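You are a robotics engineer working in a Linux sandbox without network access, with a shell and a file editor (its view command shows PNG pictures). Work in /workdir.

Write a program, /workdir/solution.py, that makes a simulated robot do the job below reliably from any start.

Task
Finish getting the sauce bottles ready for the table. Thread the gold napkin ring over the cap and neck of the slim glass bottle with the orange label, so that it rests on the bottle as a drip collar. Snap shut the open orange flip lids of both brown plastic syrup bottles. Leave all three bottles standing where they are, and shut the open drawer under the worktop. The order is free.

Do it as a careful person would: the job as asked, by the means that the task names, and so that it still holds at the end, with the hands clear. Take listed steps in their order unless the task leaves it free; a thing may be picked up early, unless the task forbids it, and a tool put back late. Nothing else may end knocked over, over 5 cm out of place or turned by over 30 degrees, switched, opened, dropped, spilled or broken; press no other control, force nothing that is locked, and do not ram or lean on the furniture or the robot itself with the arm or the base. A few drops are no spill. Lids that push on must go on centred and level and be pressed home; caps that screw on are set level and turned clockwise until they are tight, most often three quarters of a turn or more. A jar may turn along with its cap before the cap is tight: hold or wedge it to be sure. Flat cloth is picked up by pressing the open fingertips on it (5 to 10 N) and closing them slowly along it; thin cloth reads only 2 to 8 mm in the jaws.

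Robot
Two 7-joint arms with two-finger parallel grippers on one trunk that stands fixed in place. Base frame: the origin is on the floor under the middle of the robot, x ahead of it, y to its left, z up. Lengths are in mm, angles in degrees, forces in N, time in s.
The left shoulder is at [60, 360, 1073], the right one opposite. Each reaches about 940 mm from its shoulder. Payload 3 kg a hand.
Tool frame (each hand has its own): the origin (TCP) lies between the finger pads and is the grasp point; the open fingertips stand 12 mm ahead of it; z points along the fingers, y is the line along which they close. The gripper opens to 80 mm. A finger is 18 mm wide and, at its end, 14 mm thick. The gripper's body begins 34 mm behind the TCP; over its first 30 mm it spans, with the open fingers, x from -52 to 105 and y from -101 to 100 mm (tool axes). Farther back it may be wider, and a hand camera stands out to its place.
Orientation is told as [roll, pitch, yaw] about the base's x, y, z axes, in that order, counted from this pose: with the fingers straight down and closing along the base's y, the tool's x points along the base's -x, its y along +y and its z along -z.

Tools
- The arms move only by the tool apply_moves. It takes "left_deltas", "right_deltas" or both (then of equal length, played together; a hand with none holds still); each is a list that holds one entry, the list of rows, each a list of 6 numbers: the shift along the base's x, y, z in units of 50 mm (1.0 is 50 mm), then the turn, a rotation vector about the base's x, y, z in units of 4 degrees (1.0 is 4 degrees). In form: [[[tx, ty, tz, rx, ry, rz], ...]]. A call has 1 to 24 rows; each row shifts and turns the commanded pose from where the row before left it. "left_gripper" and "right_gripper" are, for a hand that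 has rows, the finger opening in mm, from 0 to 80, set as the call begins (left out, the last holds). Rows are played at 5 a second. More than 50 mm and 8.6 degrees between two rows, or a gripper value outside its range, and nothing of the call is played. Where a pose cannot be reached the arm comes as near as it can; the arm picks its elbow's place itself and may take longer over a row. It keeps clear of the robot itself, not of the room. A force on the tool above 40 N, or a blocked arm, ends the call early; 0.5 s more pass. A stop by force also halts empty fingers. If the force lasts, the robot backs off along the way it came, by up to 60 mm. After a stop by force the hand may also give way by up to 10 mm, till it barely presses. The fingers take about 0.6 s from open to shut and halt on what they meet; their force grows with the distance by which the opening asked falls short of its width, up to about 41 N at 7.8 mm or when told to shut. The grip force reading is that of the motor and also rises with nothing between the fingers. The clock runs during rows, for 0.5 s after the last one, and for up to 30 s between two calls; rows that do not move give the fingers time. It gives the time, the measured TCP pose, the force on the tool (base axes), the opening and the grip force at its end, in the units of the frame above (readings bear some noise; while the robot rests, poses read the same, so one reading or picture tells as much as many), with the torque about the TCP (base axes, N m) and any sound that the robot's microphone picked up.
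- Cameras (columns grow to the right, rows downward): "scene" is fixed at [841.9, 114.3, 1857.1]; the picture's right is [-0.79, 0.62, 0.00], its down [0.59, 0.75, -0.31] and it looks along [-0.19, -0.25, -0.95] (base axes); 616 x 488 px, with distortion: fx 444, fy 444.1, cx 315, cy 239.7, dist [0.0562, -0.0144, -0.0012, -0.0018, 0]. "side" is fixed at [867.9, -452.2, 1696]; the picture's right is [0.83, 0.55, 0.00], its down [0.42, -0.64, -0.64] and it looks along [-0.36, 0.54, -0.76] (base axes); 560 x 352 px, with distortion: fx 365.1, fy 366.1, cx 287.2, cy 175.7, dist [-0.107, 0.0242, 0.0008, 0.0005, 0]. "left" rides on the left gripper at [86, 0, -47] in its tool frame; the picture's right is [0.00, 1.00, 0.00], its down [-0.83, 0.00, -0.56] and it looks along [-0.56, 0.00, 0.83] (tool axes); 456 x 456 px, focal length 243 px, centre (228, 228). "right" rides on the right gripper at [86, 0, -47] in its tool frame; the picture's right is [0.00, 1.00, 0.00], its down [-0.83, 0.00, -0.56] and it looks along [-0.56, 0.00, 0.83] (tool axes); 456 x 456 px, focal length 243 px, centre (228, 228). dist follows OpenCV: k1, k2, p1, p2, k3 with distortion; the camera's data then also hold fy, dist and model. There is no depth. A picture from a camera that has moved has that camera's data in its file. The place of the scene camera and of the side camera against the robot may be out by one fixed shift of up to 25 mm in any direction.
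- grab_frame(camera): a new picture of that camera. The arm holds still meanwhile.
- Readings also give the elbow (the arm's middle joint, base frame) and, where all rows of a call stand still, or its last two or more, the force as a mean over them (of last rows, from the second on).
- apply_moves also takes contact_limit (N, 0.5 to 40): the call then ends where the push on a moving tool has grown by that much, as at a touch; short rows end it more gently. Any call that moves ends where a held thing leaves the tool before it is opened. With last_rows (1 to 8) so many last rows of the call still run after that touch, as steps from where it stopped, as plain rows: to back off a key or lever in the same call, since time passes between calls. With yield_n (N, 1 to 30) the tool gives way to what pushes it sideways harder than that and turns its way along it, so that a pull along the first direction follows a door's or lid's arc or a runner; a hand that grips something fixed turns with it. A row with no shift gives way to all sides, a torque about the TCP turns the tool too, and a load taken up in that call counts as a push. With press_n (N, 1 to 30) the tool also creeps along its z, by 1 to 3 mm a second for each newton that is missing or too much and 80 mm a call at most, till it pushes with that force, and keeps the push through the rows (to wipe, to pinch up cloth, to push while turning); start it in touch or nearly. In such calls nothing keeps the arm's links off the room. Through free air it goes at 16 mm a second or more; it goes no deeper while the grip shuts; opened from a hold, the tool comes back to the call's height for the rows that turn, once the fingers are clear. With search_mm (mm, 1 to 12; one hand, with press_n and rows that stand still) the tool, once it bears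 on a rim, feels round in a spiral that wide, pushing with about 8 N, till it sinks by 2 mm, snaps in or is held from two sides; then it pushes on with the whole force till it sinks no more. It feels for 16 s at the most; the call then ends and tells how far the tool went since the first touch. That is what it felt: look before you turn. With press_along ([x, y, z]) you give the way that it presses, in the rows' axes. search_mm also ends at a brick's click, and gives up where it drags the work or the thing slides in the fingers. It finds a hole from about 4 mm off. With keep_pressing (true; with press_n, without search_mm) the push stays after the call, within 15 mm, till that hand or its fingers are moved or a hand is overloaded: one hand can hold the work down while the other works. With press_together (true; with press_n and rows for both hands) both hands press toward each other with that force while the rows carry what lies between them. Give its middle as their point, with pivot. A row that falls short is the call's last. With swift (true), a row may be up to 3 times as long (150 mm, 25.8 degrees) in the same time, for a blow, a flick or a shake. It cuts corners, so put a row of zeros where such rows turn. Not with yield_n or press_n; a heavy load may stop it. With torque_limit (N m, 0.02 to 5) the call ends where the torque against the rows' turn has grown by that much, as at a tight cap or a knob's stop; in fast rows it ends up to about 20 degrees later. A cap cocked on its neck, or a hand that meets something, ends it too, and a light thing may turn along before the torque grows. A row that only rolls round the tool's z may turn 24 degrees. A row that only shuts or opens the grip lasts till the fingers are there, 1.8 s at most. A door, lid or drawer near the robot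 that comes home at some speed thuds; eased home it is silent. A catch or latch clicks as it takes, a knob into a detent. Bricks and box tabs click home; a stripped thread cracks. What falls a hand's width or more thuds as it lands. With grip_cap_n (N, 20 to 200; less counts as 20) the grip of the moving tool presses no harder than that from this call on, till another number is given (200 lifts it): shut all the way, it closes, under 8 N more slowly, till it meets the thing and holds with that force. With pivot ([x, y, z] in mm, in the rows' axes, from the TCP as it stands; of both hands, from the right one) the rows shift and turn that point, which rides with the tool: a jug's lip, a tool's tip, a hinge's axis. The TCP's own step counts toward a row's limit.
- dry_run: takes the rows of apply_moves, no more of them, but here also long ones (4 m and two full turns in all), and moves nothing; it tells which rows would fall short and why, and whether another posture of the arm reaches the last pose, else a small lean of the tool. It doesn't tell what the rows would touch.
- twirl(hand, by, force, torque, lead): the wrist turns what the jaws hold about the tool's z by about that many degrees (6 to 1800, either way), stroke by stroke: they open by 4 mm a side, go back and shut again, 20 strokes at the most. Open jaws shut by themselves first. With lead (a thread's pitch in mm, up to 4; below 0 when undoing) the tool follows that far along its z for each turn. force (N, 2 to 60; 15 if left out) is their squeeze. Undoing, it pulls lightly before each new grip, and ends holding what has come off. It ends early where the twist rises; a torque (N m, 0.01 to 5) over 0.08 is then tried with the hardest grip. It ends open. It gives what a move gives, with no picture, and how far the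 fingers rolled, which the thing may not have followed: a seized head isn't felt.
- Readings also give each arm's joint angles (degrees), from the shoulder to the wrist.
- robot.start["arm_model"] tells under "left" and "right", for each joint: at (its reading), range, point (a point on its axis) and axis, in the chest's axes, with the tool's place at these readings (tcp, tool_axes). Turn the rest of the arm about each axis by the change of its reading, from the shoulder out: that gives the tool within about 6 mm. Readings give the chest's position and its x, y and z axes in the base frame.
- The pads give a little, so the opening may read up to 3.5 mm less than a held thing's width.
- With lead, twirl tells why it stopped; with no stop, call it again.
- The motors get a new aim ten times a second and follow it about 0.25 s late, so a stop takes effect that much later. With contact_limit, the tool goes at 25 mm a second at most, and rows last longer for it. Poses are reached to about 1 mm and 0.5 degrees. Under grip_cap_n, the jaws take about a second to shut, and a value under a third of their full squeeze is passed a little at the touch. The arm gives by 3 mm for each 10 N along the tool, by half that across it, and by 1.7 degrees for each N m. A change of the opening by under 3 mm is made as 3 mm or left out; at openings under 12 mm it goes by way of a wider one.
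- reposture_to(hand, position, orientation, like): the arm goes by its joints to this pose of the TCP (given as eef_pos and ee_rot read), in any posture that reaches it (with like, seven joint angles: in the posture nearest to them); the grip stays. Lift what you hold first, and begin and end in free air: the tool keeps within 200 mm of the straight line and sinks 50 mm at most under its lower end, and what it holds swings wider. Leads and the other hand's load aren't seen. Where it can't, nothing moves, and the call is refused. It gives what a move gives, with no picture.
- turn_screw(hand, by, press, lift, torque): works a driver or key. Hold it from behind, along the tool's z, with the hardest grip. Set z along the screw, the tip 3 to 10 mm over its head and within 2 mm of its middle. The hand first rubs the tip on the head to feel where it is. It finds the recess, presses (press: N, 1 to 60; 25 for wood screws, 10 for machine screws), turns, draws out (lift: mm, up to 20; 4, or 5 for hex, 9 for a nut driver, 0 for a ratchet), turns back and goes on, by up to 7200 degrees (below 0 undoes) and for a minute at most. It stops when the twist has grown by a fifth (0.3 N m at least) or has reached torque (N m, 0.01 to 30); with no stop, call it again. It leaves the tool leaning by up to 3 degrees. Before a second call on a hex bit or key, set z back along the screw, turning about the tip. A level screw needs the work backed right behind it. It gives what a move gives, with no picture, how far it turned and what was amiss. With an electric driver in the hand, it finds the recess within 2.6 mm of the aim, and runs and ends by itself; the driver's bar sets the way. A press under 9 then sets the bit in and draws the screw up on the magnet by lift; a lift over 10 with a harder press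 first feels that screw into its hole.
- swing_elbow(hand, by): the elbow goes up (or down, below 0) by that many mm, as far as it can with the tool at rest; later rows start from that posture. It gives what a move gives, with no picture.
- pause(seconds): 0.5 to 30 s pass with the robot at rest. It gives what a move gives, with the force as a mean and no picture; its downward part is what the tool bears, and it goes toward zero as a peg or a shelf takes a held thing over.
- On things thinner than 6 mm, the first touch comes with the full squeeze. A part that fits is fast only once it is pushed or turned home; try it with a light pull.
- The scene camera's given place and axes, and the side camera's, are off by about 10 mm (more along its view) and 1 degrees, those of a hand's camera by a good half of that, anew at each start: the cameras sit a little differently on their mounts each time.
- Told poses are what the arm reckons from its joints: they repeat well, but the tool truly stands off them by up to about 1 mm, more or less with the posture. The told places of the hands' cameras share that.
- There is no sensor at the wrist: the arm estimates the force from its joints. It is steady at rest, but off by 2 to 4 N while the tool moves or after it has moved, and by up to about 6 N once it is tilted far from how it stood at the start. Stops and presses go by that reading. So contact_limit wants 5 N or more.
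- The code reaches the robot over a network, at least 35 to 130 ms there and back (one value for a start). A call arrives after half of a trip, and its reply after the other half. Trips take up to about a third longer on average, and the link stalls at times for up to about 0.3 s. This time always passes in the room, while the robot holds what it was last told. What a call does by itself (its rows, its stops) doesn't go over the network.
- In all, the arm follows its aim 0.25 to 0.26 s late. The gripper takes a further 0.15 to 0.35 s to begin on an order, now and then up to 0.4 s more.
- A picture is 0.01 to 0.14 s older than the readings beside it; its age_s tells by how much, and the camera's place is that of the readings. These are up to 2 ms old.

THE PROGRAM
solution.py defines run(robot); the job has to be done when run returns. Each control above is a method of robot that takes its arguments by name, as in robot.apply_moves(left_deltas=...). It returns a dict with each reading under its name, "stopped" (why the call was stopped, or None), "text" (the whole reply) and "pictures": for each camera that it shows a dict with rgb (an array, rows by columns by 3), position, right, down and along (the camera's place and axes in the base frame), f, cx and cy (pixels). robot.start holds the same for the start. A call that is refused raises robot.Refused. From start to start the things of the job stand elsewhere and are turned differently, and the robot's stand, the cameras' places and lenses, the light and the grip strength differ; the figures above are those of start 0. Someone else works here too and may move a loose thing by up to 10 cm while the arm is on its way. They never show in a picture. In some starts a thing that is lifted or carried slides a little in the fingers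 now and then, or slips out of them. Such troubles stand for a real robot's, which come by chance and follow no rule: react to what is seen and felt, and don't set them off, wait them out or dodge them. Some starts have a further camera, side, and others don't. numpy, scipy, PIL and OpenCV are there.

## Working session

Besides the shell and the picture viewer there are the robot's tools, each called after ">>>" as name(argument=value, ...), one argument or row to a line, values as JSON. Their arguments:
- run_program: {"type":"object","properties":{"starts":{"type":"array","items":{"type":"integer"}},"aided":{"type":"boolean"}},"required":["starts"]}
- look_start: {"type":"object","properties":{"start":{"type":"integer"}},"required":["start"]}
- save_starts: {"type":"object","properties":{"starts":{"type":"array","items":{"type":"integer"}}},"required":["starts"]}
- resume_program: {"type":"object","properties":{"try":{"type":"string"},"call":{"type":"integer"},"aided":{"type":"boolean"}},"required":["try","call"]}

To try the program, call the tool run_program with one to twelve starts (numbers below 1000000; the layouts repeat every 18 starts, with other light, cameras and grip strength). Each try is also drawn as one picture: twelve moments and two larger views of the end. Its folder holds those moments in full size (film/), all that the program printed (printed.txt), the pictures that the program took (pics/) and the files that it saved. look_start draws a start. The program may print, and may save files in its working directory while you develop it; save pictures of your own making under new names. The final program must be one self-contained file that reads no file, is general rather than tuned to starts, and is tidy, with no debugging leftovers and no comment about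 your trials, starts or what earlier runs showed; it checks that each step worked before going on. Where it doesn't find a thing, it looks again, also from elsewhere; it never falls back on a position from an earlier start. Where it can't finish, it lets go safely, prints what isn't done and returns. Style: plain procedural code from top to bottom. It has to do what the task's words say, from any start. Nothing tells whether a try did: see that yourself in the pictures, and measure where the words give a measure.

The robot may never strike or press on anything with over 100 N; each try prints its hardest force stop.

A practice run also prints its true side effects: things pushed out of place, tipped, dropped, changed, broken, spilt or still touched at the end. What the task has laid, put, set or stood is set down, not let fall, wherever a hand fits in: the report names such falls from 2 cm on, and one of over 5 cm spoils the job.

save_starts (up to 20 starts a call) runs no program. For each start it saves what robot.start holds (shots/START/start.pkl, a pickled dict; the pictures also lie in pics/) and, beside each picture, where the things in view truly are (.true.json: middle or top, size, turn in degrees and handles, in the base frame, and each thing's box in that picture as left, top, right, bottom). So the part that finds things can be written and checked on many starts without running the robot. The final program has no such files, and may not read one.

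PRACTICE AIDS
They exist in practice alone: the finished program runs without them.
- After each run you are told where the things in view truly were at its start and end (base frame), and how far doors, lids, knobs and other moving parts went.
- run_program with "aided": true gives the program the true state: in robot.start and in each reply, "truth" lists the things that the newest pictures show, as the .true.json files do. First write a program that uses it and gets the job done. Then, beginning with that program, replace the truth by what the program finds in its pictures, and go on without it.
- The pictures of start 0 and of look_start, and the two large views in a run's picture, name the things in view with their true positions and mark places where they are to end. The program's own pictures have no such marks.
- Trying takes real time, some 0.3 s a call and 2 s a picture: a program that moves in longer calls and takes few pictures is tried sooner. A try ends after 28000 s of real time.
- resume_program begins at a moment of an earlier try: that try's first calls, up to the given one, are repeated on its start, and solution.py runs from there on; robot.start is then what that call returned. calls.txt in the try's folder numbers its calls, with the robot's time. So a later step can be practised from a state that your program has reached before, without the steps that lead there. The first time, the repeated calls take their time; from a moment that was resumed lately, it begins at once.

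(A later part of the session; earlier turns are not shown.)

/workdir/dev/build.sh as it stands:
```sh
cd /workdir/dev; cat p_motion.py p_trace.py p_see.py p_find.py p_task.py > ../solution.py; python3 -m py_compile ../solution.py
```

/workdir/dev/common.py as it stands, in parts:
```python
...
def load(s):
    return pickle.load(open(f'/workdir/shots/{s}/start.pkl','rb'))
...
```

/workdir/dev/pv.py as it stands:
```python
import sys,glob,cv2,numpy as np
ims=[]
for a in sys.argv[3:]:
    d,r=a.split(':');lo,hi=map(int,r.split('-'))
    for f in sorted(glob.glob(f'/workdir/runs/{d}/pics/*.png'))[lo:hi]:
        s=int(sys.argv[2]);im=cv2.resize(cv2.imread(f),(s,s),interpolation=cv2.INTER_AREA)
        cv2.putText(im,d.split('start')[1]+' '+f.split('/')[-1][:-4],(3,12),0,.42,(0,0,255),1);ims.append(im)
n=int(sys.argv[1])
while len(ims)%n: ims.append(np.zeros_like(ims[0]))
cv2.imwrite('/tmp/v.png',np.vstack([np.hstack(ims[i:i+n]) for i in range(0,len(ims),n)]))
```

View /tmp/v.png

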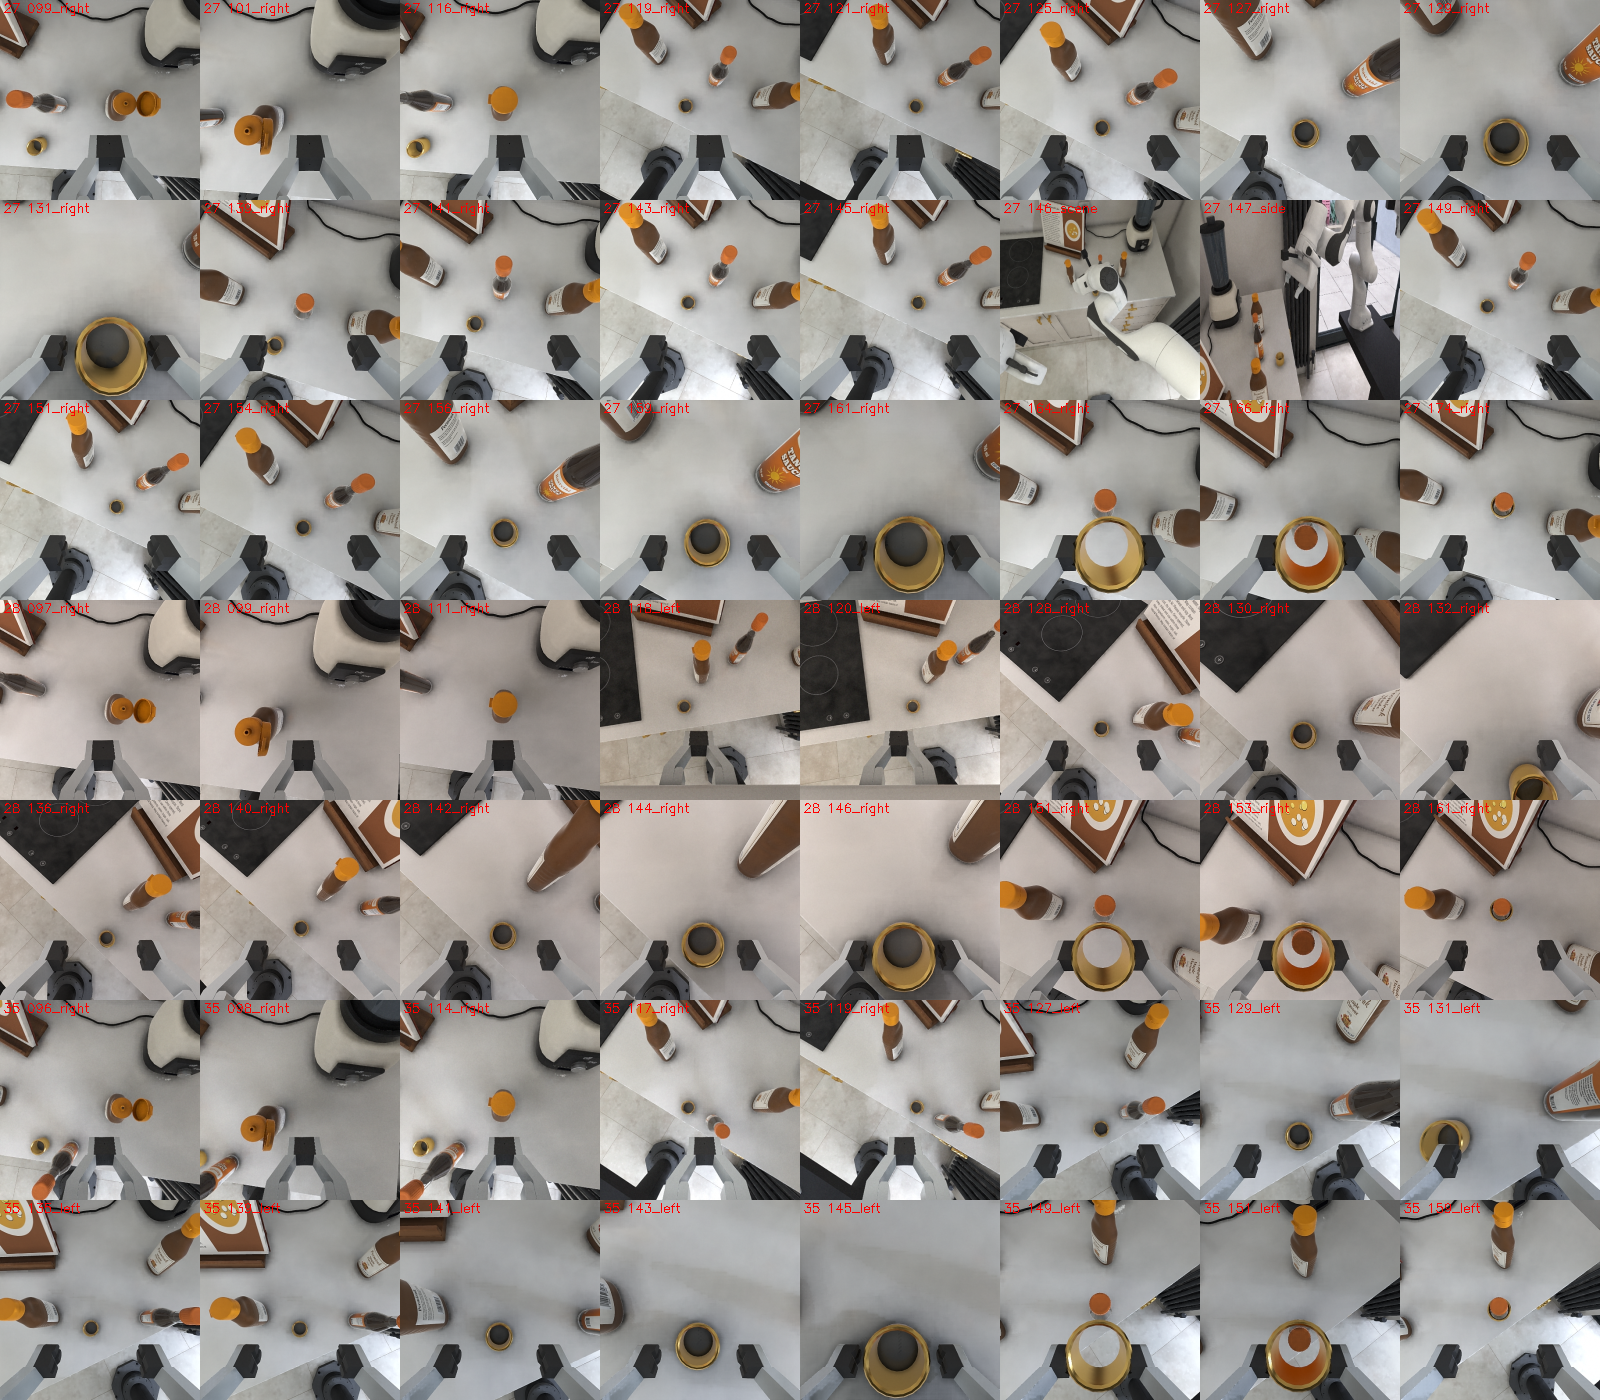

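>>> run_program(
  starts=[1008,1009,1010,1011,1013,1016,1021,1024,5006,7771,90011,40013],
)

```text
start 1008: the program ran to its end; ended at 222 s after 120 calls; force stops 0; side effects: none; picture: runs/021_start1008/film.png
truly, at the start (base frame, mm): napkin ring middle [751.0, 254.0, 924.0], turned 160.0 degrees; tangy sauce bottle middle [708.0, 27.0, 1001.0], turned 57.0 degrees; top end drawer middle [703.0, -258.0, 796.0], slid to 140.0 (shut 0.0, open 420.0); maple flavour bottle flip lid middle [820.0, 156.0, 1094.0], turned to 110.0 degrees (shut 0.0, open 150.0); second maple flavour bottle flip lid middle [830.0, -224.0, 1094.0], turned to 110.0 degrees (shut 0.0, open 150.0); lid middle [708.0, 27.0, 1087.0], turned 57.0 degrees
truly, at the end (base frame, mm): napkin ring middle [709.0, 26.0, 1032.0], turned 130.0 degrees; tangy sauce bottle middle [708.0, 27.0, 1002.0], turned 56.0 degrees; top end drawer middle [843.0, -258.0, 796.0], slid to 0.0 (shut 0.0, open 420.0); maple flavour bottle flip lid middle [820.0, 185.0, 1081.0], turned to 0.0 degrees (shut 0.0, open 150.0); second maple flavour bottle flip lid middle [830.0, -195.0, 1081.0], turned to 0.0 degrees (shut 0.0, open 150.0)
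truly, parts that move: top end drawer slides from 0 (shut) to 420 (open) mm: 140 at the start, -0 to 140 on the way, 0 at the end; maple flavour bottle flip lid turns from 0 (shut) to 150 (open) degrees: 110 at the start, 0 to 110 on the way, 0 at the end; second maple flavour bottle flip lid turns from 0 (shut) to 150 (open) degrees: 110 at the start, 0 to 110 on the way, 0 at the end; blender speed dial turns from 0 (shut) to 120 (open) degrees: 0 at the start, 0 to 0 on the way, 0 at the end; hob plus key slides from 0 (shut) to 2 (open) mm: -0 at the start, -0 to -0 on the way, -0 at the end; hob minus key slides from 0 (shut) to 2 (open) mm: -0 at the start, -0 to -0 on the way, -0 at the end; third end drawer slides from 0 (shut) to 420 (open) mm: 0 at the start, 0 to 0 on the way, 0 at the end; right pan cupboard door turns from 0 (shut) to 100 (open) degrees: 0 at the start, 0 to 0 on the way, 0 at the end

start 1009: the program ran to its end; ended at 232 s after 126 calls; force stops 0; side effects: none; picture: runs/021_start1009/film.png
truly, at the start (base frame, mm): napkin ring middle [786.0, 5.0, 924.0], turned -146.0 degrees; tangy sauce bottle middle [878.0, 69.0, 1001.0], turned 10.0 degrees; top end drawer middle [703.0, -257.0, 796.0], slid to 140.0 (shut 0.0, open 420.0); maple flavour bottle flip lid middle [820.0, 156.0, 1094.0], turned to 110.0 degrees (shut 0.0, open 150.0); second maple flavour bottle flip lid middle [830.0, -224.0, 1094.0], turned to 110.0 degrees (shut 0.0, open 150.0); lid middle [878.0, 69.0, 1087.0], turned 10.0 degrees; maple flavour bottle middle [820.0, 185.0, 993.0], turned -180.0 degrees
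truly, at the end (base frame, mm): napkin ring middle [878.0, 69.0, 1032.0], turned -138.0 degrees; tangy sauce bottle middle [878.0, 69.0, 1002.0], turned 10.0 degrees; top end drawer middle [843.0, -257.0, 796.0], slid to 0.0 (shut 0.0, open 420.0); maple flavour bottle flip lid middle [820.0, 185.0, 1081.0], turned to -0.0 degrees (shut 0.0, open 150.0); second maple flavour bottle flip lid middle [830.0, -195.0, 1081.0], turned to -0.0 degrees (shut 0.0, open 150.0)
truly, parts that move: top end drawer slides from 0 (shut) to 420 (open) mm: 140 at the start, -0 to 140 on the way, 0 at the end; maple flavour bottle flip lid turns from 0 (shut) to 150 (open) degrees: 110 at the start, -0 to 110 on the way, -0 at the end; second maple flavour bottle flip lid turns from 0 (shut) to 150 (open) degrees: 110 at the start, -0 to 110 on the way, -0 at the end; blender speed dial turns from 0 (shut) to 120 (open) degrees: 0 at the start, 0 to 0 on the way, 0 at the end; hob plus key slides from 0 (shut) to 2 (open) mm: -0 at the start, -0 to -0 on the way, -0 at the end; third end drawer slides from 0 (shut) to 420 (open) mm: 0 at the start, 0 to 0 on the way, 0 at the end; second end drawer slides from 0 (shut) to 420 (open) mm: 0 at the start, 0 to 0 on the way, 0 at the end

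start 1010: the program ran to its end; ended at 212 s after 124 calls; force stops 0; side effects: none; picture: runs/021_start1010/film.png
truly, at the start (base frame, mm): napkin ring middle [459.0, 572.0, 924.0], turned 62.0 degrees; tangy sauce bottle middle [660.0, 556.0, 1001.0], turned -12.0 degrees; top end drawer middle [644.0, 351.0, 796.0], slid to 140.0 (shut 0.0, open 420.0); maple flavour bottle flip lid middle [434.0, 726.0, 1094.0], turned to 110.0 degrees (shut 0.0, open 150.0); second maple flavour bottle flip lid middle [710.0, 464.0, 1094.0], turned to 110.0 degrees (shut 0.0, open 150.0); lid middle [660.0, 556.0, 1087.0], turned -12.0 degrees; maple flavour bottle middle [414.0, 746.0, 993.0], turned -135.0 degrees; maple flavour bottle middle [689.0, 484.0, 993.0], turned -135.0 degrees
truly, at the end (base frame, mm): napkin ring middle [660.0, 556.0, 1032.0], turned 26.0 degrees; tangy sauce bottle middle [660.0, 556.0, 1001.0], turned -12.0 degrees; top end drawer middle [743.0, 450.0, 796.0], slid to 0.0 (shut 0.0, open 420.0); maple flavour bottle flip lid middle [413.0, 746.0, 1081.0], turned to 0.0 degrees (shut 0.0, open 150.0); second maple flavour bottle flip lid middle [689.0, 485.0, 1081.0], turned to -0.0 degrees (shut 0.0, open 150.0)
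truly, parts that move: top end drawer slides from 0 (shut) to 420 (open) mm: 140 at the start, -0 to 140 on the way, 0 at the end; maple flavour bottle flip lid turns from 0 (shut) to 150 (open) degrees: 110 at the start, 0 to 110 on the way, 0 at the end; second maple flavour bottle flip lid turns from 0 (shut) to 150 (open) degrees: 110 at the start, -0 to 110 on the way, -0 at the end; hob plus key slides from 0 (shut) to 2 (open) mm: -0 at the start, -0 to -0 on the way, -0 at the end; hob minus key slides from 0 (shut) to 2 (open) mm: -0 at the start, -0 to -0 on the way, -0 at the end; blender speed dial turns from 0 (shut) to 120 (open) degrees: 0 at the start, 0 to 0 on the way, 0 at the end; third end drawer slides from 0 (shut) to 420 (open) mm: 0 at the start, 0 to 0 on the way, 0 at the end; right pan cupboard door turns from 0 (shut) to 100 (open) degrees: 0 at the start, 0 to 0 on the way, 0 at the end

start 1011: the program ran to its end; ended at 222 s after 123 calls; force stops 0; side effects: none; picture: runs/021_start1011/film.png
truly, at the start (base frame, mm): napkin ring middle [712.0, 14.0, 924.0], turned 49.0 degrees; tangy sauce bottle middle [939.0, -20.0, 1001.0], turned 137.0 degrees; top end drawer middle [703.0, -208.0, 796.0], slid to 140.0 (shut 0.0, open 420.0); maple flavour bottle flip lid middle [820.0, 206.0, 1094.0], turned to 110.0 degrees (shut 0.0, open 150.0); second maple flavour bottle flip lid middle [830.0, -174.0, 1094.0], turned to 110.0 degrees (shut 0.0, open 150.0); maple flavour bottle middle [830.0, -145.0, 993.0], turned 180.0 degrees; lid middle [939.0, -20.0, 1087.0], turned 137.0 degrees
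truly, at the end (base frame, mm): napkin ring middle [939.0, -20.0, 1032.0], turned 79.0 degrees; tangy sauce bottle middle [939.0, -20.0, 1001.0], turned 137.0 degrees; top end drawer middle [843.0, -208.0, 796.0], slid to 0.0 (shut 0.0, open 420.0); maple flavour bottle flip lid middle [820.0, 235.0, 1081.0], turned to -0.0 degrees (shut 0.0, open 150.0); second maple flavour bottle flip lid middle [830.0, -145.0, 1081.0], turned to -0.0 degrees (shut 0.0, open 150.0)
truly, parts that move: top end drawer slides from 0 (shut) to 420 (open) mm: 140 at the start, -0 to 140 on the way, 0 at the end; maple flavour bottle flip lid turns from 0 (shut) to 150 (open) degrees: 110 at the start, -0 to 110 on the way, -0 at the end; second maple flavour bottle flip lid turns from 0 (shut) to 150 (open) degrees: 110 at the start, -0 to 110 on the way, -0 at the end; hob plus key slides from 0 (shut) to 2 (open) mm: -0 at the start, -0 to -0 on the way, -0 at the end; hob minus key slides from 0 (shut) to 2 (open) mm: -0 at the start, -0 to -0 on the way, -0 at the end; blender speed dial turns from 0 (shut) to 120 (open) degrees: 0 at the start, 0 to 0 on the way, 0 at the end; third end drawer slides from 0 (shut) to 420 (open) mm: 0 at the start, 0 to 0 on the way, 0 at the end; second end drawer slides from 0 (shut) to 420 (open) mm: 0 at the start, 0 to 0 on the way, 0 at the end

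start 1013: the program ran to its end; ended at 198 s after 116 calls; force stops 0; side effects: none; picture: runs/021_start1013/film.png
truly, at the start (base frame, mm): napkin ring middle [571.0, 651.0, 924.0], turned 110.0 degrees; tangy sauce bottle middle [481.0, 449.0, 1001.0], turned 21.0 degrees; top end drawer middle [679.0, 315.0, 796.0], slid to 140.0 (shut 0.0, open 420.0); maple flavour bottle flip lid middle [469.0, 690.0, 1094.0], turned to 110.0 degrees (shut 0.0, open 150.0); second maple flavour bottle flip lid middle [745.0, 429.0, 1094.0], turned to 110.0 degrees (shut 0.0, open 150.0); lid middle [481.0, 449.0, 1087.0], turned 21.0 degrees; maple flavour bottle middle [449.0, 711.0, 993.0], turned -135.0 degrees
truly, at the end (base frame, mm): napkin ring middle [481.0, 449.0, 1032.0], turned 66.0 degrees; tangy sauce bottle middle [481.0, 449.0, 1001.0], turned 21.0 degrees; top end drawer middle [778.0, 415.0, 796.0], slid to 0.0 (shut 0.0, open 420.0); maple flavour bottle flip lid middle [449.0, 711.0, 1081.0], turned to 0.0 degrees (shut 0.0, open 150.0); second maple flavour bottle flip lid middle [724.0, 449.0, 1081.0], turned to 0.0 degrees (shut 0.0, open 150.0); lid middle [481.0, 449.0, 1087.0], turned 21.0 degrees
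truly, parts that move: top end drawer slides from 0 (shut) to 420 (open) mm: 140 at the start, -0 to 140 on the way, 0 at the end; maple flavour bottle flip lid turns from 0 (shut) to 150 (open) degrees: 110 at the start, 0 to 110 on the way, 0 at the end; second maple flavour bottle flip lid turns from 0 (shut) to 150 (open) degrees: 110 at the start, 0 to 110 on the way, 0 at the end; hob plus key slides from 0 (shut) to 2 (open) mm: -0 at the start, -0 to -0 on the way, -0 at the end; hob minus key slides from 0 (shut) to 2 (open) mm: -0 at the start, -0 to -0 on the way, -0 at the end; blender speed dial turns from 0 (shut) to 120 (open) degrees: 0 at the start, 0 to 0 on the way, 0 at the end; third end drawer slides from 0 (shut) to 420 (open) mm: 0 at the start, 0 to 0 on the way, 0 at the end; second end drawer slides from 0 (shut) to 420 (open) mm: 0 at the start, 0 to 0 on the way, 0 at the end

start 1016: the program ran to its end; ended at 258 s after 135 calls; force stops 0; side effects: none; picture: runs/021_start1016/film.png
truly, at the start (base frame, mm): napkin ring middle [719.0, -53.0, 924.0], turned 141.0 degrees; tangy sauce bottle middle [913.0, -82.0, 1001.0], turned 171.0 degrees; top end drawer middle [703.0, -207.0, 796.0], slid to 140.0 (shut 0.0, open 420.0); maple flavour bottle flip lid middle [820.0, 206.0, 1094.0], turned to 110.0 degrees (shut 0.0, open 150.0); second maple flavour bottle flip lid middle [830.0, -174.0, 1094.0], turned to 110.0 degrees (shut 0.0, open 150.0); maple flavour bottle middle [820.0, 235.0, 993.0], turned -180.0 degrees
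truly, at the end (base frame, mm): napkin ring middle [913.0, -82.0, 1032.0], turned 127.0 degrees; tangy sauce bottle middle [913.0, -82.0, 1001.0], turned 171.0 degrees; top end drawer middle [843.0, -207.0, 796.0], slid to 0.0 (shut 0.0, open 420.0); maple flavour bottle flip lid middle [820.0, 235.0, 1081.0], turned to -0.0 degrees (shut 0.0, open 150.0); second maple flavour bottle flip lid middle [830.0, -145.0, 1081.0], turned to -0.0 degrees (shut 0.0, open 150.0)
truly, parts that move: top end drawer slides from 0 (shut) to 420 (open) mm: 140 at the start, -0 to 140 on the way, 0 at the end; maple flavour bottle flip lid turns from 0 (shut) to 150 (open) degrees: 110 at the start, -0 to 110 on the way, -0 at the end; second maple flavour bottle flip lid turns from 0 (shut) to 150 (open) degrees: 110 at the start, -0 to 110 on the way, -0 at the end; blender speed dial turns from 0 (shut) to 120 (open) degrees: 0 at the start, 0 to 0 on the way, 0 at the end; hob minus key slides from 0 (shut) to 2 (open) mm: -0 at the start, -0 to -0 on the way, -0 at the end; second end drawer slides from 0 (shut) to 420 (open) mm: 0 at the start, 0 to 0 on the way, 0 at the end; third end drawer slides from 0 (shut) to 420 (open) mm: 0 at the start, 0 to 0 on the way, 0 at the end; hob plus key slides from 0 (shut) to 2 (open) mm: -0 at the start, -0 to -0 on the way, -0 at the end

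start 1021: the program ran to its end; ended at 191 s after 114 calls; force stops 0; side effects: none; picture: runs/021_start1021/film.png
truly, at the start (base frame, mm): napkin ring middle [559.0, 464.0, 924.0], turned 122.0 degrees; tangy sauce bottle middle [660.0, 547.0, 1001.0], turned 130.0 degrees; top end drawer middle [680.0, 315.0, 796.0], slid to 140.0 (shut 0.0, open 420.0); maple flavour bottle flip lid middle [469.0, 690.0, 1094.0], turned to 110.0 degrees (shut 0.0, open 150.0); second maple flavour bottle flip lid middle [745.0, 429.0, 1094.0], turned to 110.0 degrees (shut 0.0, open 150.0); lid middle [660.0, 547.0, 1087.0], turned 130.0 degrees; maple flavour bottle middle [449.0, 711.0, 993.0], turned -135.0 degrees
truly, at the end (base frame, mm): napkin ring middle [660.0, 547.0, 1032.0], turned 130.0 degrees; tangy sauce bottle middle [660.0, 547.0, 1001.0], turned 130.0 degrees; top end drawer middle [779.0, 414.0, 796.0], slid to 0.0 (shut 0.0, open 420.0); maple flavour bottle flip lid middle [449.0, 711.0, 1081.0], turned to 0.0 degrees (shut 0.0, open 150.0); second maple flavour bottle flip lid middle [725.0, 449.0, 1081.0], turned to -0.0 degrees (shut 0.0, open 150.0); lid middle [660.0, 547.0, 1087.0], turned 130.0 degrees
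truly, parts that move: top end drawer slides from 0 (shut) to 420 (open) mm: 140 at the start, -0 to 140 on the way, 0 at the end; maple flavour bottle flip lid turns from 0 (shut) to 150 (open) degrees: 110 at the start, 0 to 110 on the way, 0 at the end; second maple flavour bottle flip lid turns from 0 (shut) to 150 (open) degrees: 110 at the start, -0 to 110 on the way, -0 at the end; hob plus key slides from 0 (shut) to 2 (open) mm: -0 at the start, -0 to -0 on the way, -0 at the end; hob minus key slides from 0 (shut) to 2 (open) mm: -0 at the start, -0 to -0 on the way, -0 at the end; blender speed dial turns from 0 (shut) to 120 (open) degrees: 0 at the start, 0 to 0 on the way, 0 at the end; third end drawer slides from 0 (shut) to 420 (open) mm: 0 at the start, 0 to 0 on the way, 0 at the end

start 1024: the program ran to its end; ended at 231 s after 125 calls; force stops 0; side effects: none; picture: runs/021_start1024/film.png
truly, at the start (base frame, mm): napkin ring middle [729.0, 120.0, 924.0], turned 37.0 degrees; tangy sauce bottle middle [871.0, -27.0, 1001.0], turned 83.0 degrees; top end drawer middle [703.0, -257.0, 796.0], slid to 140.0 (shut 0.0, open 420.0); maple flavour bottle flip lid middle [820.0, 156.0, 1094.0], turned to 110.0 degrees (shut 0.0, open 150.0); second maple flavour bottle flip lid middle [830.0, -224.0, 1094.0], turned to 110.0 degrees (shut 0.0, open 150.0); maple flavour bottle middle [830.0, -195.0, 993.0], turned -180.0 degrees; lid middle [871.0, -27.0, 1087.0], turned 83.0 degrees
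truly, at the end (base frame, mm): napkin ring middle [871.0, -27.0, 1032.0], turned 20.0 degrees; tangy sauce bottle middle [871.0, -27.0, 1001.0], turned 83.0 degrees; top end drawer middle [843.0, -257.0, 796.0], slid to 0.0 (shut 0.0, open 420.0); maple flavour bottle flip lid middle [820.0, 185.0, 1081.0], turned to -0.0 degrees (shut 0.0, open 150.0); second maple flavour bottle flip lid middle [830.0, -195.0, 1081.0], turned to -0.0 degrees (shut 0.0, open 150.0)
truly, parts that move: top end drawer slides from 0 (shut) to 420 (open) mm: 140 at the start, -0 to 140 on the way, 0 at the end; maple flavour bottle flip lid turns from 0 (shut) to 150 (open) degrees: 110 at the start, -0 to 110 on the way, -0 at the end; second maple flavour bottle flip lid turns from 0 (shut) to 150 (open) degrees: 110 at the start, -0 to 110 on the way, -0 at the end; blender speed dial turns from 0 (shut) to 120 (open) degrees: 0 at the start, 0 to 0 on the way, 0 at the end; hob plus key slides from 0 (shut) to 2 (open) mm: -0 at the start, -0 to -0 on the way, -0 at the end; hob minus key slides from 0 (shut) to 2 (open) mm: -0 at the start, -0 to -0 on the way, -0 at the end; third end drawer slides from 0 (shut) to 420 (open) mm: 0 at the start, 0 to 0 on the way, 0 at the end; second end drawer slides from 0 (shut) to 420 (open) mm: 0 at the start, 0 to 0 on the way, 0 at the end

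start 5006: the program ran to its end; ended at 214 s after 127 calls; force stops 1, the hardest at 42 N; side effects: napkin ring tipped; hot sauce bottle tipped; hot sauce bottle was pushed out of place; napkin ring was dropped, not set down; picture: runs/021_start5006/film.png
truly, at the start (base frame, mm): napkin ring middle [459.0, 572.0, 924.0], turned 62.0 degrees; tangy sauce bottle middle [660.0, 556.0, 1001.0], turned -12.0 degrees; top end drawer middle [644.0, 351.0, 796.0], slid to 140.0 (shut 0.0, open 420.0); maple flavour bottle flip lid middle [434.0, 726.0, 1094.0], turned to 110.0 degrees (shut 0.0, open 150.0); second maple flavour bottle flip lid middle [710.0, 464.0, 1094.0], turned to 110.0 degrees (shut 0.0, open 150.0); lid middle [660.0, 556.0, 1087.0], turned -12.0 degrees
truly, at the end (base frame, mm): napkin ring middle [712.0, 560.0, 931.0], turned 122.0 degrees; tangy sauce bottle middle [746.0, 657.0, 933.0], turned 109.0 degrees; top end drawer middle [743.0, 450.0, 796.0], slid to -0.0 (shut 0.0, open 420.0); maple flavour bottle flip lid middle [413.0, 746.0, 1081.0], turned to 0.0 degrees (shut 0.0, open 150.0); second maple flavour bottle flip lid middle [689.0, 485.0, 1081.0], turned to -0.0 degrees (shut 0.0, open 150.0)
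truly, parts that move: top end drawer slides from 0 (shut) to 420 (open) mm: 140 at the start, -0 to 140 on the way, -0 at the end; maple flavour bottle flip lid turns from 0 (shut) to 150 (open) degrees: 110 at the start, 0 to 110 on the way, 0 at the end; second maple flavour bottle flip lid turns from 0 (shut) to 150 (open) degrees: 110 at the start, -0 to 110 on the way, -0 at the end; blender speed dial turns from 0 (shut) to 120 (open) degrees: 0 at the start, 0 to 0 on the way, 0 at the end; hob minus key slides from 0 (shut) to 2 (open) mm: -0 at the start, -0 to -0 on the way, -0 at the end; hob plus key slides from 0 (shut) to 2 (open) mm: -0 at the start, -0 to -0 on the way, -0 at the end; second end drawer slides from 0 (shut) to 420 (open) mm: 0 at the start, 0 to 0 on the way, 0 at the end; third end drawer slides from 0 (shut) to 420 (open) mm: 0 at the start, 0 to 0 on the way, 0 at the end
Not done: threading the napkin ring (the left hand fell short of its aim)

start 7771: the program ran to its end; ended at 195 s after 115 calls; force stops 1, the hardest at 40 N; side effects: none; picture: runs/021_start7771/film.png
truly, at the start (base frame, mm): napkin ring middle [559.0, 464.0, 924.0], turned 122.0 degrees; tangy sauce bottle middle [660.0, 547.0, 1001.0], turned 130.0 degrees; top end drawer middle [680.0, 315.0, 796.0], slid to 140.0 (shut 0.0, open 420.0); maple flavour bottle flip lid middle [469.0, 690.0, 1094.0], turned to 110.0 degrees (shut 0.0, open 150.0); second maple flavour bottle flip lid middle [745.0, 429.0, 1094.0], turned to 110.0 degrees (shut 0.0, open 150.0); lid middle [660.0, 547.0, 1087.0], turned 130.0 degrees; maple flavour bottle middle [449.0, 711.0, 993.0], turned -135.0 degrees
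truly, at the end (base frame, mm): napkin ring middle [661.0, 547.0, 1032.0], turned 130.0 degrees; tangy sauce bottle middle [660.0, 547.0, 1001.0], turned 130.0 degrees; top end drawer middle [779.0, 414.0, 796.0], slid to -0.0 (shut 0.0, open 420.0); maple flavour bottle flip lid middle [449.0, 711.0, 1081.0], turned to -0.0 degrees (shut 0.0, open 150.0); second maple flavour bottle flip lid middle [725.0, 449.0, 1081.0], turned to 0.0 degrees (shut 0.0, open 150.0); lid middle [660.0, 547.0, 1087.0], turned 130.0 degrees
truly, parts that move: top end drawer slides from 0 (shut) to 420 (open) mm: 140 at the start, -0 to 140 on the way, -0 at the end; maple flavour bottle flip lid turns from 0 (shut) to 150 (open) degrees: 110 at the start, -0 to 110 on the way, -0 at the end; second maple flavour bottle flip lid turns from 0 (shut) to 150 (open) degrees: 110 at the start, 0 to 110 on the way, 0 at the end; hob plus key slides from 0 (shut) to 2 (open) mm: -0 at the start, -0 to -0 on the way, -0 at the end; hob minus key slides from 0 (shut) to 2 (open) mm: -0 at the start, -0 to -0 on the way, -0 at the end; blender speed dial turns from 0 (shut) to 120 (open) degrees: 0 at the start, 0 to 0 on the way, 0 at the end; third end drawer slides from 0 (shut) to 420 (open) mm: 0 at the start, 0 to 0 on the way, 0 at the end; second end drawer slides from 0 (shut) to 420 (open) mm: 0 at the start, 0 to 0 on the way, 0 at the end

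start 90011: the program ran to its end; ended at 193 s after 113 calls; force stops 0; side effects: none; picture: runs/021_start90011/film.png
truly, at the start (base frame, mm): napkin ring middle [384.0, 670.0, 924.0], turned -134.0 degrees; tangy sauce bottle middle [511.0, 639.0, 1001.0], turned 31.0 degrees; top end drawer middle [680.0, 315.0, 796.0], slid to 140.0 (shut 0.0, open 420.0); maple flavour bottle flip lid middle [469.0, 690.0, 1094.0], turned to 110.0 degrees (shut 0.0, open 150.0); second maple flavour bottle flip lid middle [745.0, 429.0, 1094.0], turned to 110.0 degrees (shut 0.0, open 150.0); lid middle [511.0, 639.0, 1087.0], turned 31.0 degrees; maple flavour bottle middle [449.0, 711.0, 993.0], turned -135.0 degrees
truly, at the end (base frame, mm): napkin ring middle [511.0, 639.0, 1032.0], turned -145.0 degrees; tangy sauce bottle middle [511.0, 639.0, 1001.0], turned 31.0 degrees; top end drawer middle [779.0, 414.0, 796.0], slid to 0.0 (shut 0.0, open 420.0); maple flavour bottle flip lid middle [449.0, 711.0, 1081.0], turned to 0.0 degrees (shut 0.0, open 150.0); second maple flavour bottle flip lid middle [724.0, 449.0, 1081.0], turned to -0.0 degrees (shut 0.0, open 150.0); lid middle [511.0, 639.0, 1087.0], turned 31.0 degrees
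truly, parts that move: top end drawer slides from 0 (shut) to 420 (open) mm: 140 at the start, -0 to 140 on the way, 0 at the end; maple flavour bottle flip lid turns from 0 (shut) to 150 (open) degrees: 110 at the start, 0 to 110 on the way, 0 at the end; second maple flavour bottle flip lid turns from 0 (shut) to 150 (open) degrees: 110 at the start, -0 to 110 on the way, -0 at the end; hob plus key slides from 0 (shut) to 2 (open) mm: -0 at the start, -0 to -0 on the way, -0 at the end; hob minus key slides from 0 (shut) to 2 (open) mm: -0 at the start, -0 to -0 on the way, -0 at the end; blender speed dial turns from 0 (shut) to 120 (open) degrees: 0 at the start, 0 to 0 on the way, 0 at the end; third end drawer slides from 0 (shut) to 420 (open) mm: 0 at the start, 0 to 0 on the way, 0 at the end; right pan cupboard door turns from 0 (shut) to 100 (open) degrees: 0 at the start, 0 to 0 on the way, 0 at the end

start 40013: the program ran to its end; ended at 229 s after 122 calls; force stops 0; side effects: none; picture: runs/021_start40013/film.png
truly, at the start (base frame, mm): napkin ring middle [684.0, 13.0, 924.0], turned -10.0 degrees; tangy sauce bottle middle [686.0, -83.0, 1001.0], turned 70.0 degrees; top end drawer middle [703.0, -258.0, 796.0], slid to 140.0 (shut 0.0, open 420.0); maple flavour bottle flip lid middle [820.0, 156.0, 1094.0], turned to 110.0 degrees (shut 0.0, open 150.0); second maple flavour bottle flip lid middle [830.0, -224.0, 1094.0], turned to 110.0 degrees (shut 0.0, open 150.0); lid middle [686.0, -83.0, 1087.0], turned 70.0 degrees; maple flavour bottle middle [830.0, -195.0, 993.0], turned 180.0 degrees; maple flavour bottle middle [820.0, 185.0, 993.0], turned 180.0 degrees
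truly, at the end (base frame, mm): napkin ring middle [686.0, -83.0, 1032.0], turned -12.0 degrees; tangy sauce bottle middle [686.0, -83.0, 1001.0], turned 70.0 degrees; top end drawer middle [843.0, -258.0, 796.0], slid to 0.0 (shut 0.0, open 420.0); maple flavour bottle flip lid middle [820.0, 185.0, 1081.0], turned to -0.0 degrees (shut 0.0, open 150.0); second maple flavour bottle flip lid middle [830.0, -195.0, 1081.0], turned to -0.0 degrees (shut 0.0, open 150.0)
truly, parts that move: top end drawer slides from 0 (shut) to 420 (open) mm: 140 at the start, -0 to 140 on the way, 0 at the end; maple flavour bottle flip lid turns from 0 (shut) to 150 (open) degrees: 110 at the start, -0 to 110 on the way, -0 at the end; second maple flavour bottle flip lid turns from 0 (shut) to 150 (open) degrees: 110 at the start, -0 to 110 on the way, -0 at the end; hob plus key slides from 0 (shut) to 2 (open) mm: -0 at the start, -0 to -0 on the way, -0 at the end; hob minus key slides from 0 (shut) to 2 (open) mm: -0 at the start, -0 to -0 on the way, -0 at the end; blender speed dial turns from 0 (shut) to 120 (open) degrees: 0 at the start, 0 to 0 on the way, 0 at the end; second end drawer slides from 0 (shut) to 420 (open) mm: 0 at the start, 0 to 0 on the way, 0 at the end; third end drawer slides from 0 (shut) to 420 (open) mm: 0 at the start, 0 to 0 on the way, 0 at the end
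```

```bash
cd /workdir/runs; for d in 021_*; do echo $d $(grep -c grab_frame $d/calls.txt) $(ls $d/pics | grep -c side.png) $(cat $d/printed.txt); done
```

```text
021_start1008 32 2
021_start1009 32 2
021_start1010 36 2
021_start1011 32 2
021_start1013 32 2
021_start1016 36 2
021_start1021 32 2
021_start1024 32 2
021_start40013 32 2
021_start5006 35 2 Not done: threading the napkin ring (the left hand fell short of its aim)
021_start7771 32 2
021_start90011 32 2
```

```bash
cd /workdir/runs; tail -42 021_start5006/calls.txt | tr '\n' ';'; python3 ../dev/pv.py 5 300 021_start5006:26-41; python3 - <<'E'
import json,glob
for f in sorted(glob.glob('/workdir/runs/021_start5006/pics/*.json'))[26:]:
    j=json.load(open(f));print(f.split('/')[-1],[round(x) for x in j['position']],[round(x,2) for x in j['along']])
E
```

```text
86 151.8 s apply_moves;87 153.7 s apply_moves;88 153.8 s grab_frame;89 155.0 s apply_moves;90 155.1 s grab_frame;91 161.2 s apply_moves;92 162.5 s apply_moves;93 162.6 s grab_frame;94 164.5 s apply_moves;95 164.6 s grab_frame;96 166.0 s apply_moves;97 166.1 s grab_frame;98 171.5 s apply_moves;99 173.1 s apply_moves;100 173.9 s apply_moves;101 174.0 s grab_frame;102 178.4 s apply_moves;103 179.2 s apply_moves;104 179.3 s grab_frame;105 181.3 s apply_moves;106 181.4 s grab_frame;107 182.7 s apply_moves;108 182.8 s grab_frame;109 185.4 s apply_moves;110 185.4 s grab_frame;111 187.3 s apply_moves;112 192.8 s apply_moves;113 193.6 s apply_moves;114 193.7 s grab_frame;115 194.6 s apply_moves;116 195.8 s apply_moves;117 195.9 s grab_frame;118 197.5 s apply_moves;119 202.7 s apply_moves;120 203.5 s apply_moves;121 204.7 s apply_moves;122 205.7 s apply_moves;123 206.5 s apply_moves;124 207.3 s apply_moves;125 208.0 s apply_moves;126 208.8 s apply_moves;127 214.0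 s reposture_to;104_left.json [408, 740, 1244] [0.06, 0.08, -0.99]
107_left.json [474, 523, 1294] [0.09, 0.04, -0.99]
109_left.json [428, 612, 1295] [0.09, 0.05, -0.99]
113_left.json [479, 598, 1265] [0.06, 0.08, -0.99]
115_left.json [479, 597, 1134] [0.06, 0.08, -0.99]
117_left.json [479, 596, 1065] [0.07, 0.09, -0.99]
122_left.json [407, 589, 1265] [0.02, 0.1, -0.99]
125_left.json [391, 586, 1265] [0.01, 0.09, -1.0]
128_left.json [391, 586, 1135] [0.01, 0.1, -0.99]
130_left.json [391, 585, 1065] [0.02, 0.11, -0.99]
132_left.json [392, 585, 1024] [0.01, 0.1, -0.99]
137_left.json [617, 562, 1220] [0.1, 0.03, -0.99]
140_left.json [634, 559, 1223] [0.11, 0.03, -0.99]
```

View /tmp/v.png

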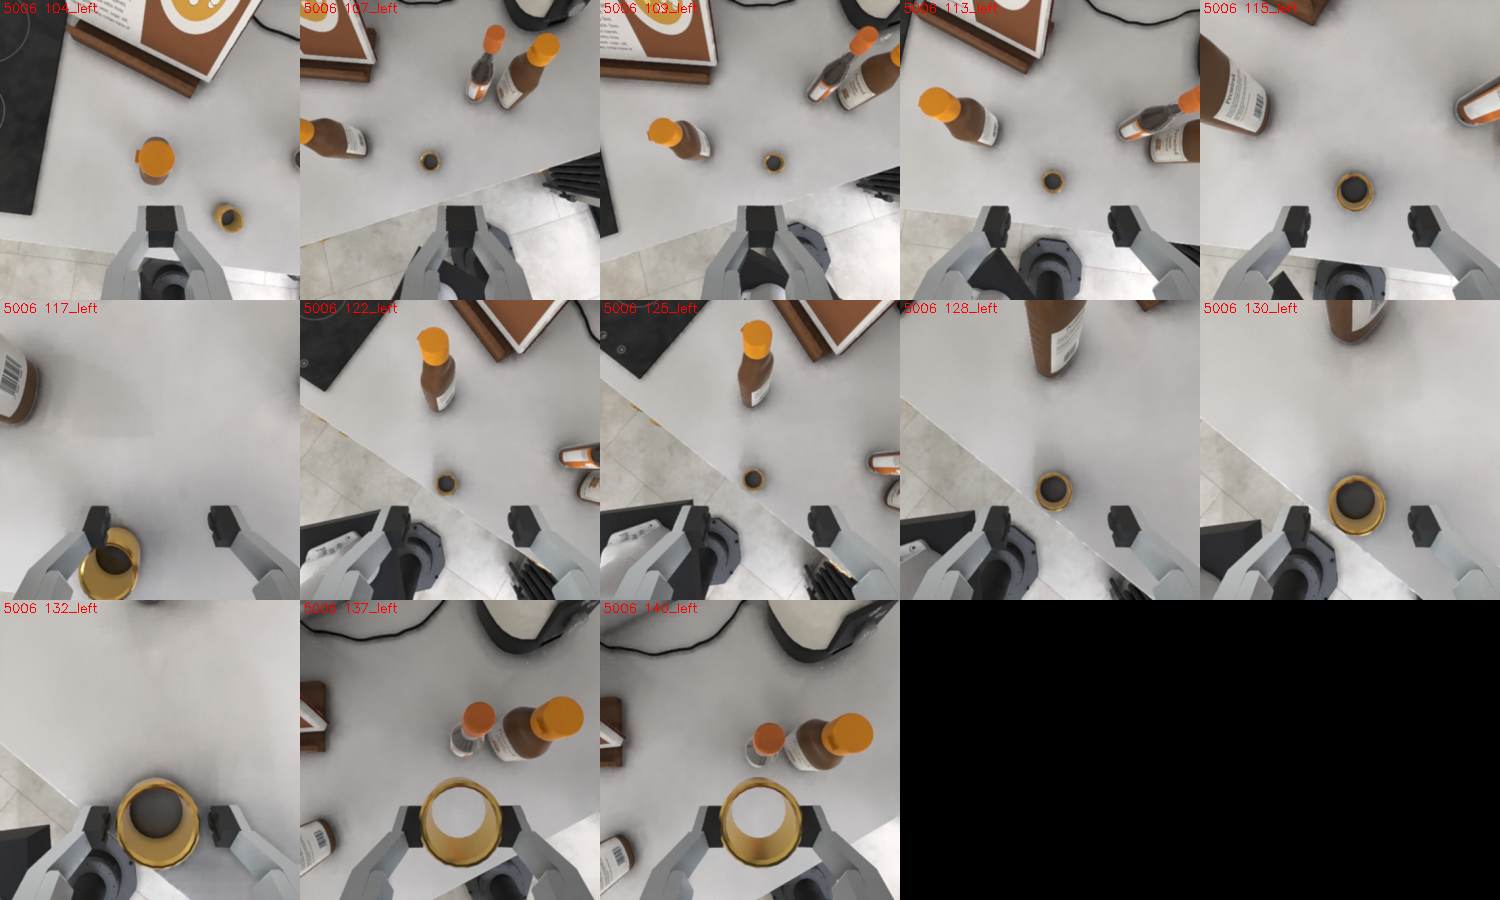

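```bash
cd /workdir/dev; sh build.sh
```

```text
(no output)
```

>>> run_program(
  starts=[5006,7771],
  aided=true,
)

```text
start 5006: the program ran to its end; ended at 182 s after 114 calls; force stops 1, the hardest at 40 N; side effects: napkin ring on the floor; napkin ring was dropped, not set down; picture: runs/022_start5006/film.png
truly, at the start (base frame, mm): napkin ring middle [459.0, 572.0, 924.0], turned 62.0 degrees; tangy sauce bottle middle [660.0, 556.0, 1001.0], turned -12.0 degrees; top end drawer middle [644.0, 351.0, 796.0], slid to 140.0 (shut 0.0, open 420.0); maple flavour bottle flip lid middle [434.0, 726.0, 1094.0], turned to 110.0 degrees (shut 0.0, open 150.0); second maple flavour bottle flip lid middle [710.0, 464.0, 1094.0], turned to 110.0 degrees (shut 0.0, open 150.0); lid middle [660.0, 556.0, 1087.0], turned -12.0 degrees
truly, at the end (base frame, mm): napkin ring middle [-1704.0, -70.0, 14.0], turned 179.0 degrees; tangy sauce bottle middle [660.0, 556.0, 1001.0], turned -12.0 degrees; top end drawer middle [743.0, 450.0, 796.0], slid to 0.0 (shut 0.0, open 420.0); maple flavour bottle flip lid middle [413.0, 746.0, 1081.0], turned to 0.0 degrees (shut 0.0, open 150.0); second maple flavour bottle flip lid middle [689.0, 485.0, 1081.0], turned to -0.0 degrees (shut 0.0, open 150.0); lid middle [660.0, 556.0, 1087.0], turned -12.0 degrees
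truly, parts that move: top end drawer slides from 0 (shut) to 420 (open) mm: 140 at the start, -0 to 140 on the way, 0 at the end; maple flavour bottle flip lid turns from 0 (shut) to 150 (open) degrees: 110 at the start, 0 to 110 on the way, 0 at the end; second maple flavour bottle flip lid turns from 0 (shut) to 150 (open) degrees: 110 at the start, -0 to 110 on the way, -0 at the end; blender speed dial turns from 0 (shut) to 120 (open) degrees: 0 at the start, 0 to 0 on the way, 0 at the end; hob minus key slides from 0 (shut) to 2 (open) mm: -0 at the start, -0 to -0 on the way, -0 at the end; hob plus key slides from 0 (shut) to 2 (open) mm: -0 at the start, -0 to -0 on the way, -0 at the end; second end drawer slides from 0 (shut) to 420 (open) mm: 0 at the start, 0 to 0 on the way, 0 at the end; third end drawer slides from 0 (shut) to 420 (open) mm: 0 at the start, 0 to 0 on the way, 0 at the end
Not done: threading the napkin ring (the left hand fell short of its aim)

start 7771: the program ran to its end; ended at 188 s after 114 calls; force stops 0; side effects: none; picture: runs/022_start7771/film.png
truly, at the start (base frame, mm): napkin ring middle [559.0, 464.0, 924.0], turned 122.0 degrees; tangy sauce bottle middle [660.0, 547.0, 1001.0], turned 130.0 degrees; top end drawer middle [680.0, 315.0, 796.0], slid to 140.0 (shut 0.0, open 420.0); maple flavour bottle flip lid middle [469.0, 690.0, 1094.0], turned to 110.0 degrees (shut 0.0, open 150.0); second maple flavour bottle flip lid middle [745.0, 429.0, 1094.0], turned to 110.0 degrees (shut 0.0, open 150.0); lid middle [660.0, 547.0, 1087.0], turned 130.0 degrees; maple flavour bottle middle [449.0, 711.0, 993.0], turned -135.0 degrees
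truly, at the end (base frame, mm): napkin ring middle [662.0, 547.0, 1032.0], turned 130.0 degrees; tangy sauce bottle middle [660.0, 547.0, 1001.0], turned 130.0 degrees; top end drawer middle [779.0, 414.0, 796.0], slid to 0.0 (shut 0.0, open 420.0); maple flavour bottle flip lid middle [449.0, 711.0, 1081.0], turned to 0.0 degrees (shut 0.0, open 150.0); second maple flavour bottle flip lid middle [725.0, 449.0, 1081.0], turned to -0.0 degrees (shut 0.0, open 150.0); lid middle [660.0, 547.0, 1087.0], turned 130.0 degrees
truly, parts that move: top end drawer slides from 0 (shut) to 420 (open) mm: 140 at the start, -0 to 140 on the way, 0 at the end; maple flavour bottle flip lid turns from 0 (shut) to 150 (open) degrees: 110 at the start, 0 to 110 on the way, 0 at the end; second maple flavour bottle flip lid turns from 0 (shut) to 150 (open) degrees: 110 at the start, -0 to 110 on the way, -0 at the end; hob plus key slides from 0 (shut) to 2 (open) mm: -0 at the start, -0 to -0 on the way, -0 at the end; hob minus key slides from 0 (shut) to 2 (open) mm: -0 at the start, -0 to -0 on the way, -0 at the end; blender speed dial turns from 0 (shut) to 120 (open) degrees: 0 at the start, 0 to 0 on the way, 0 at the end; third end drawer slides from 0 (shut) to 420 (open) mm: 0 at the start, 0 to 0 on the way, 0 at the end
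```

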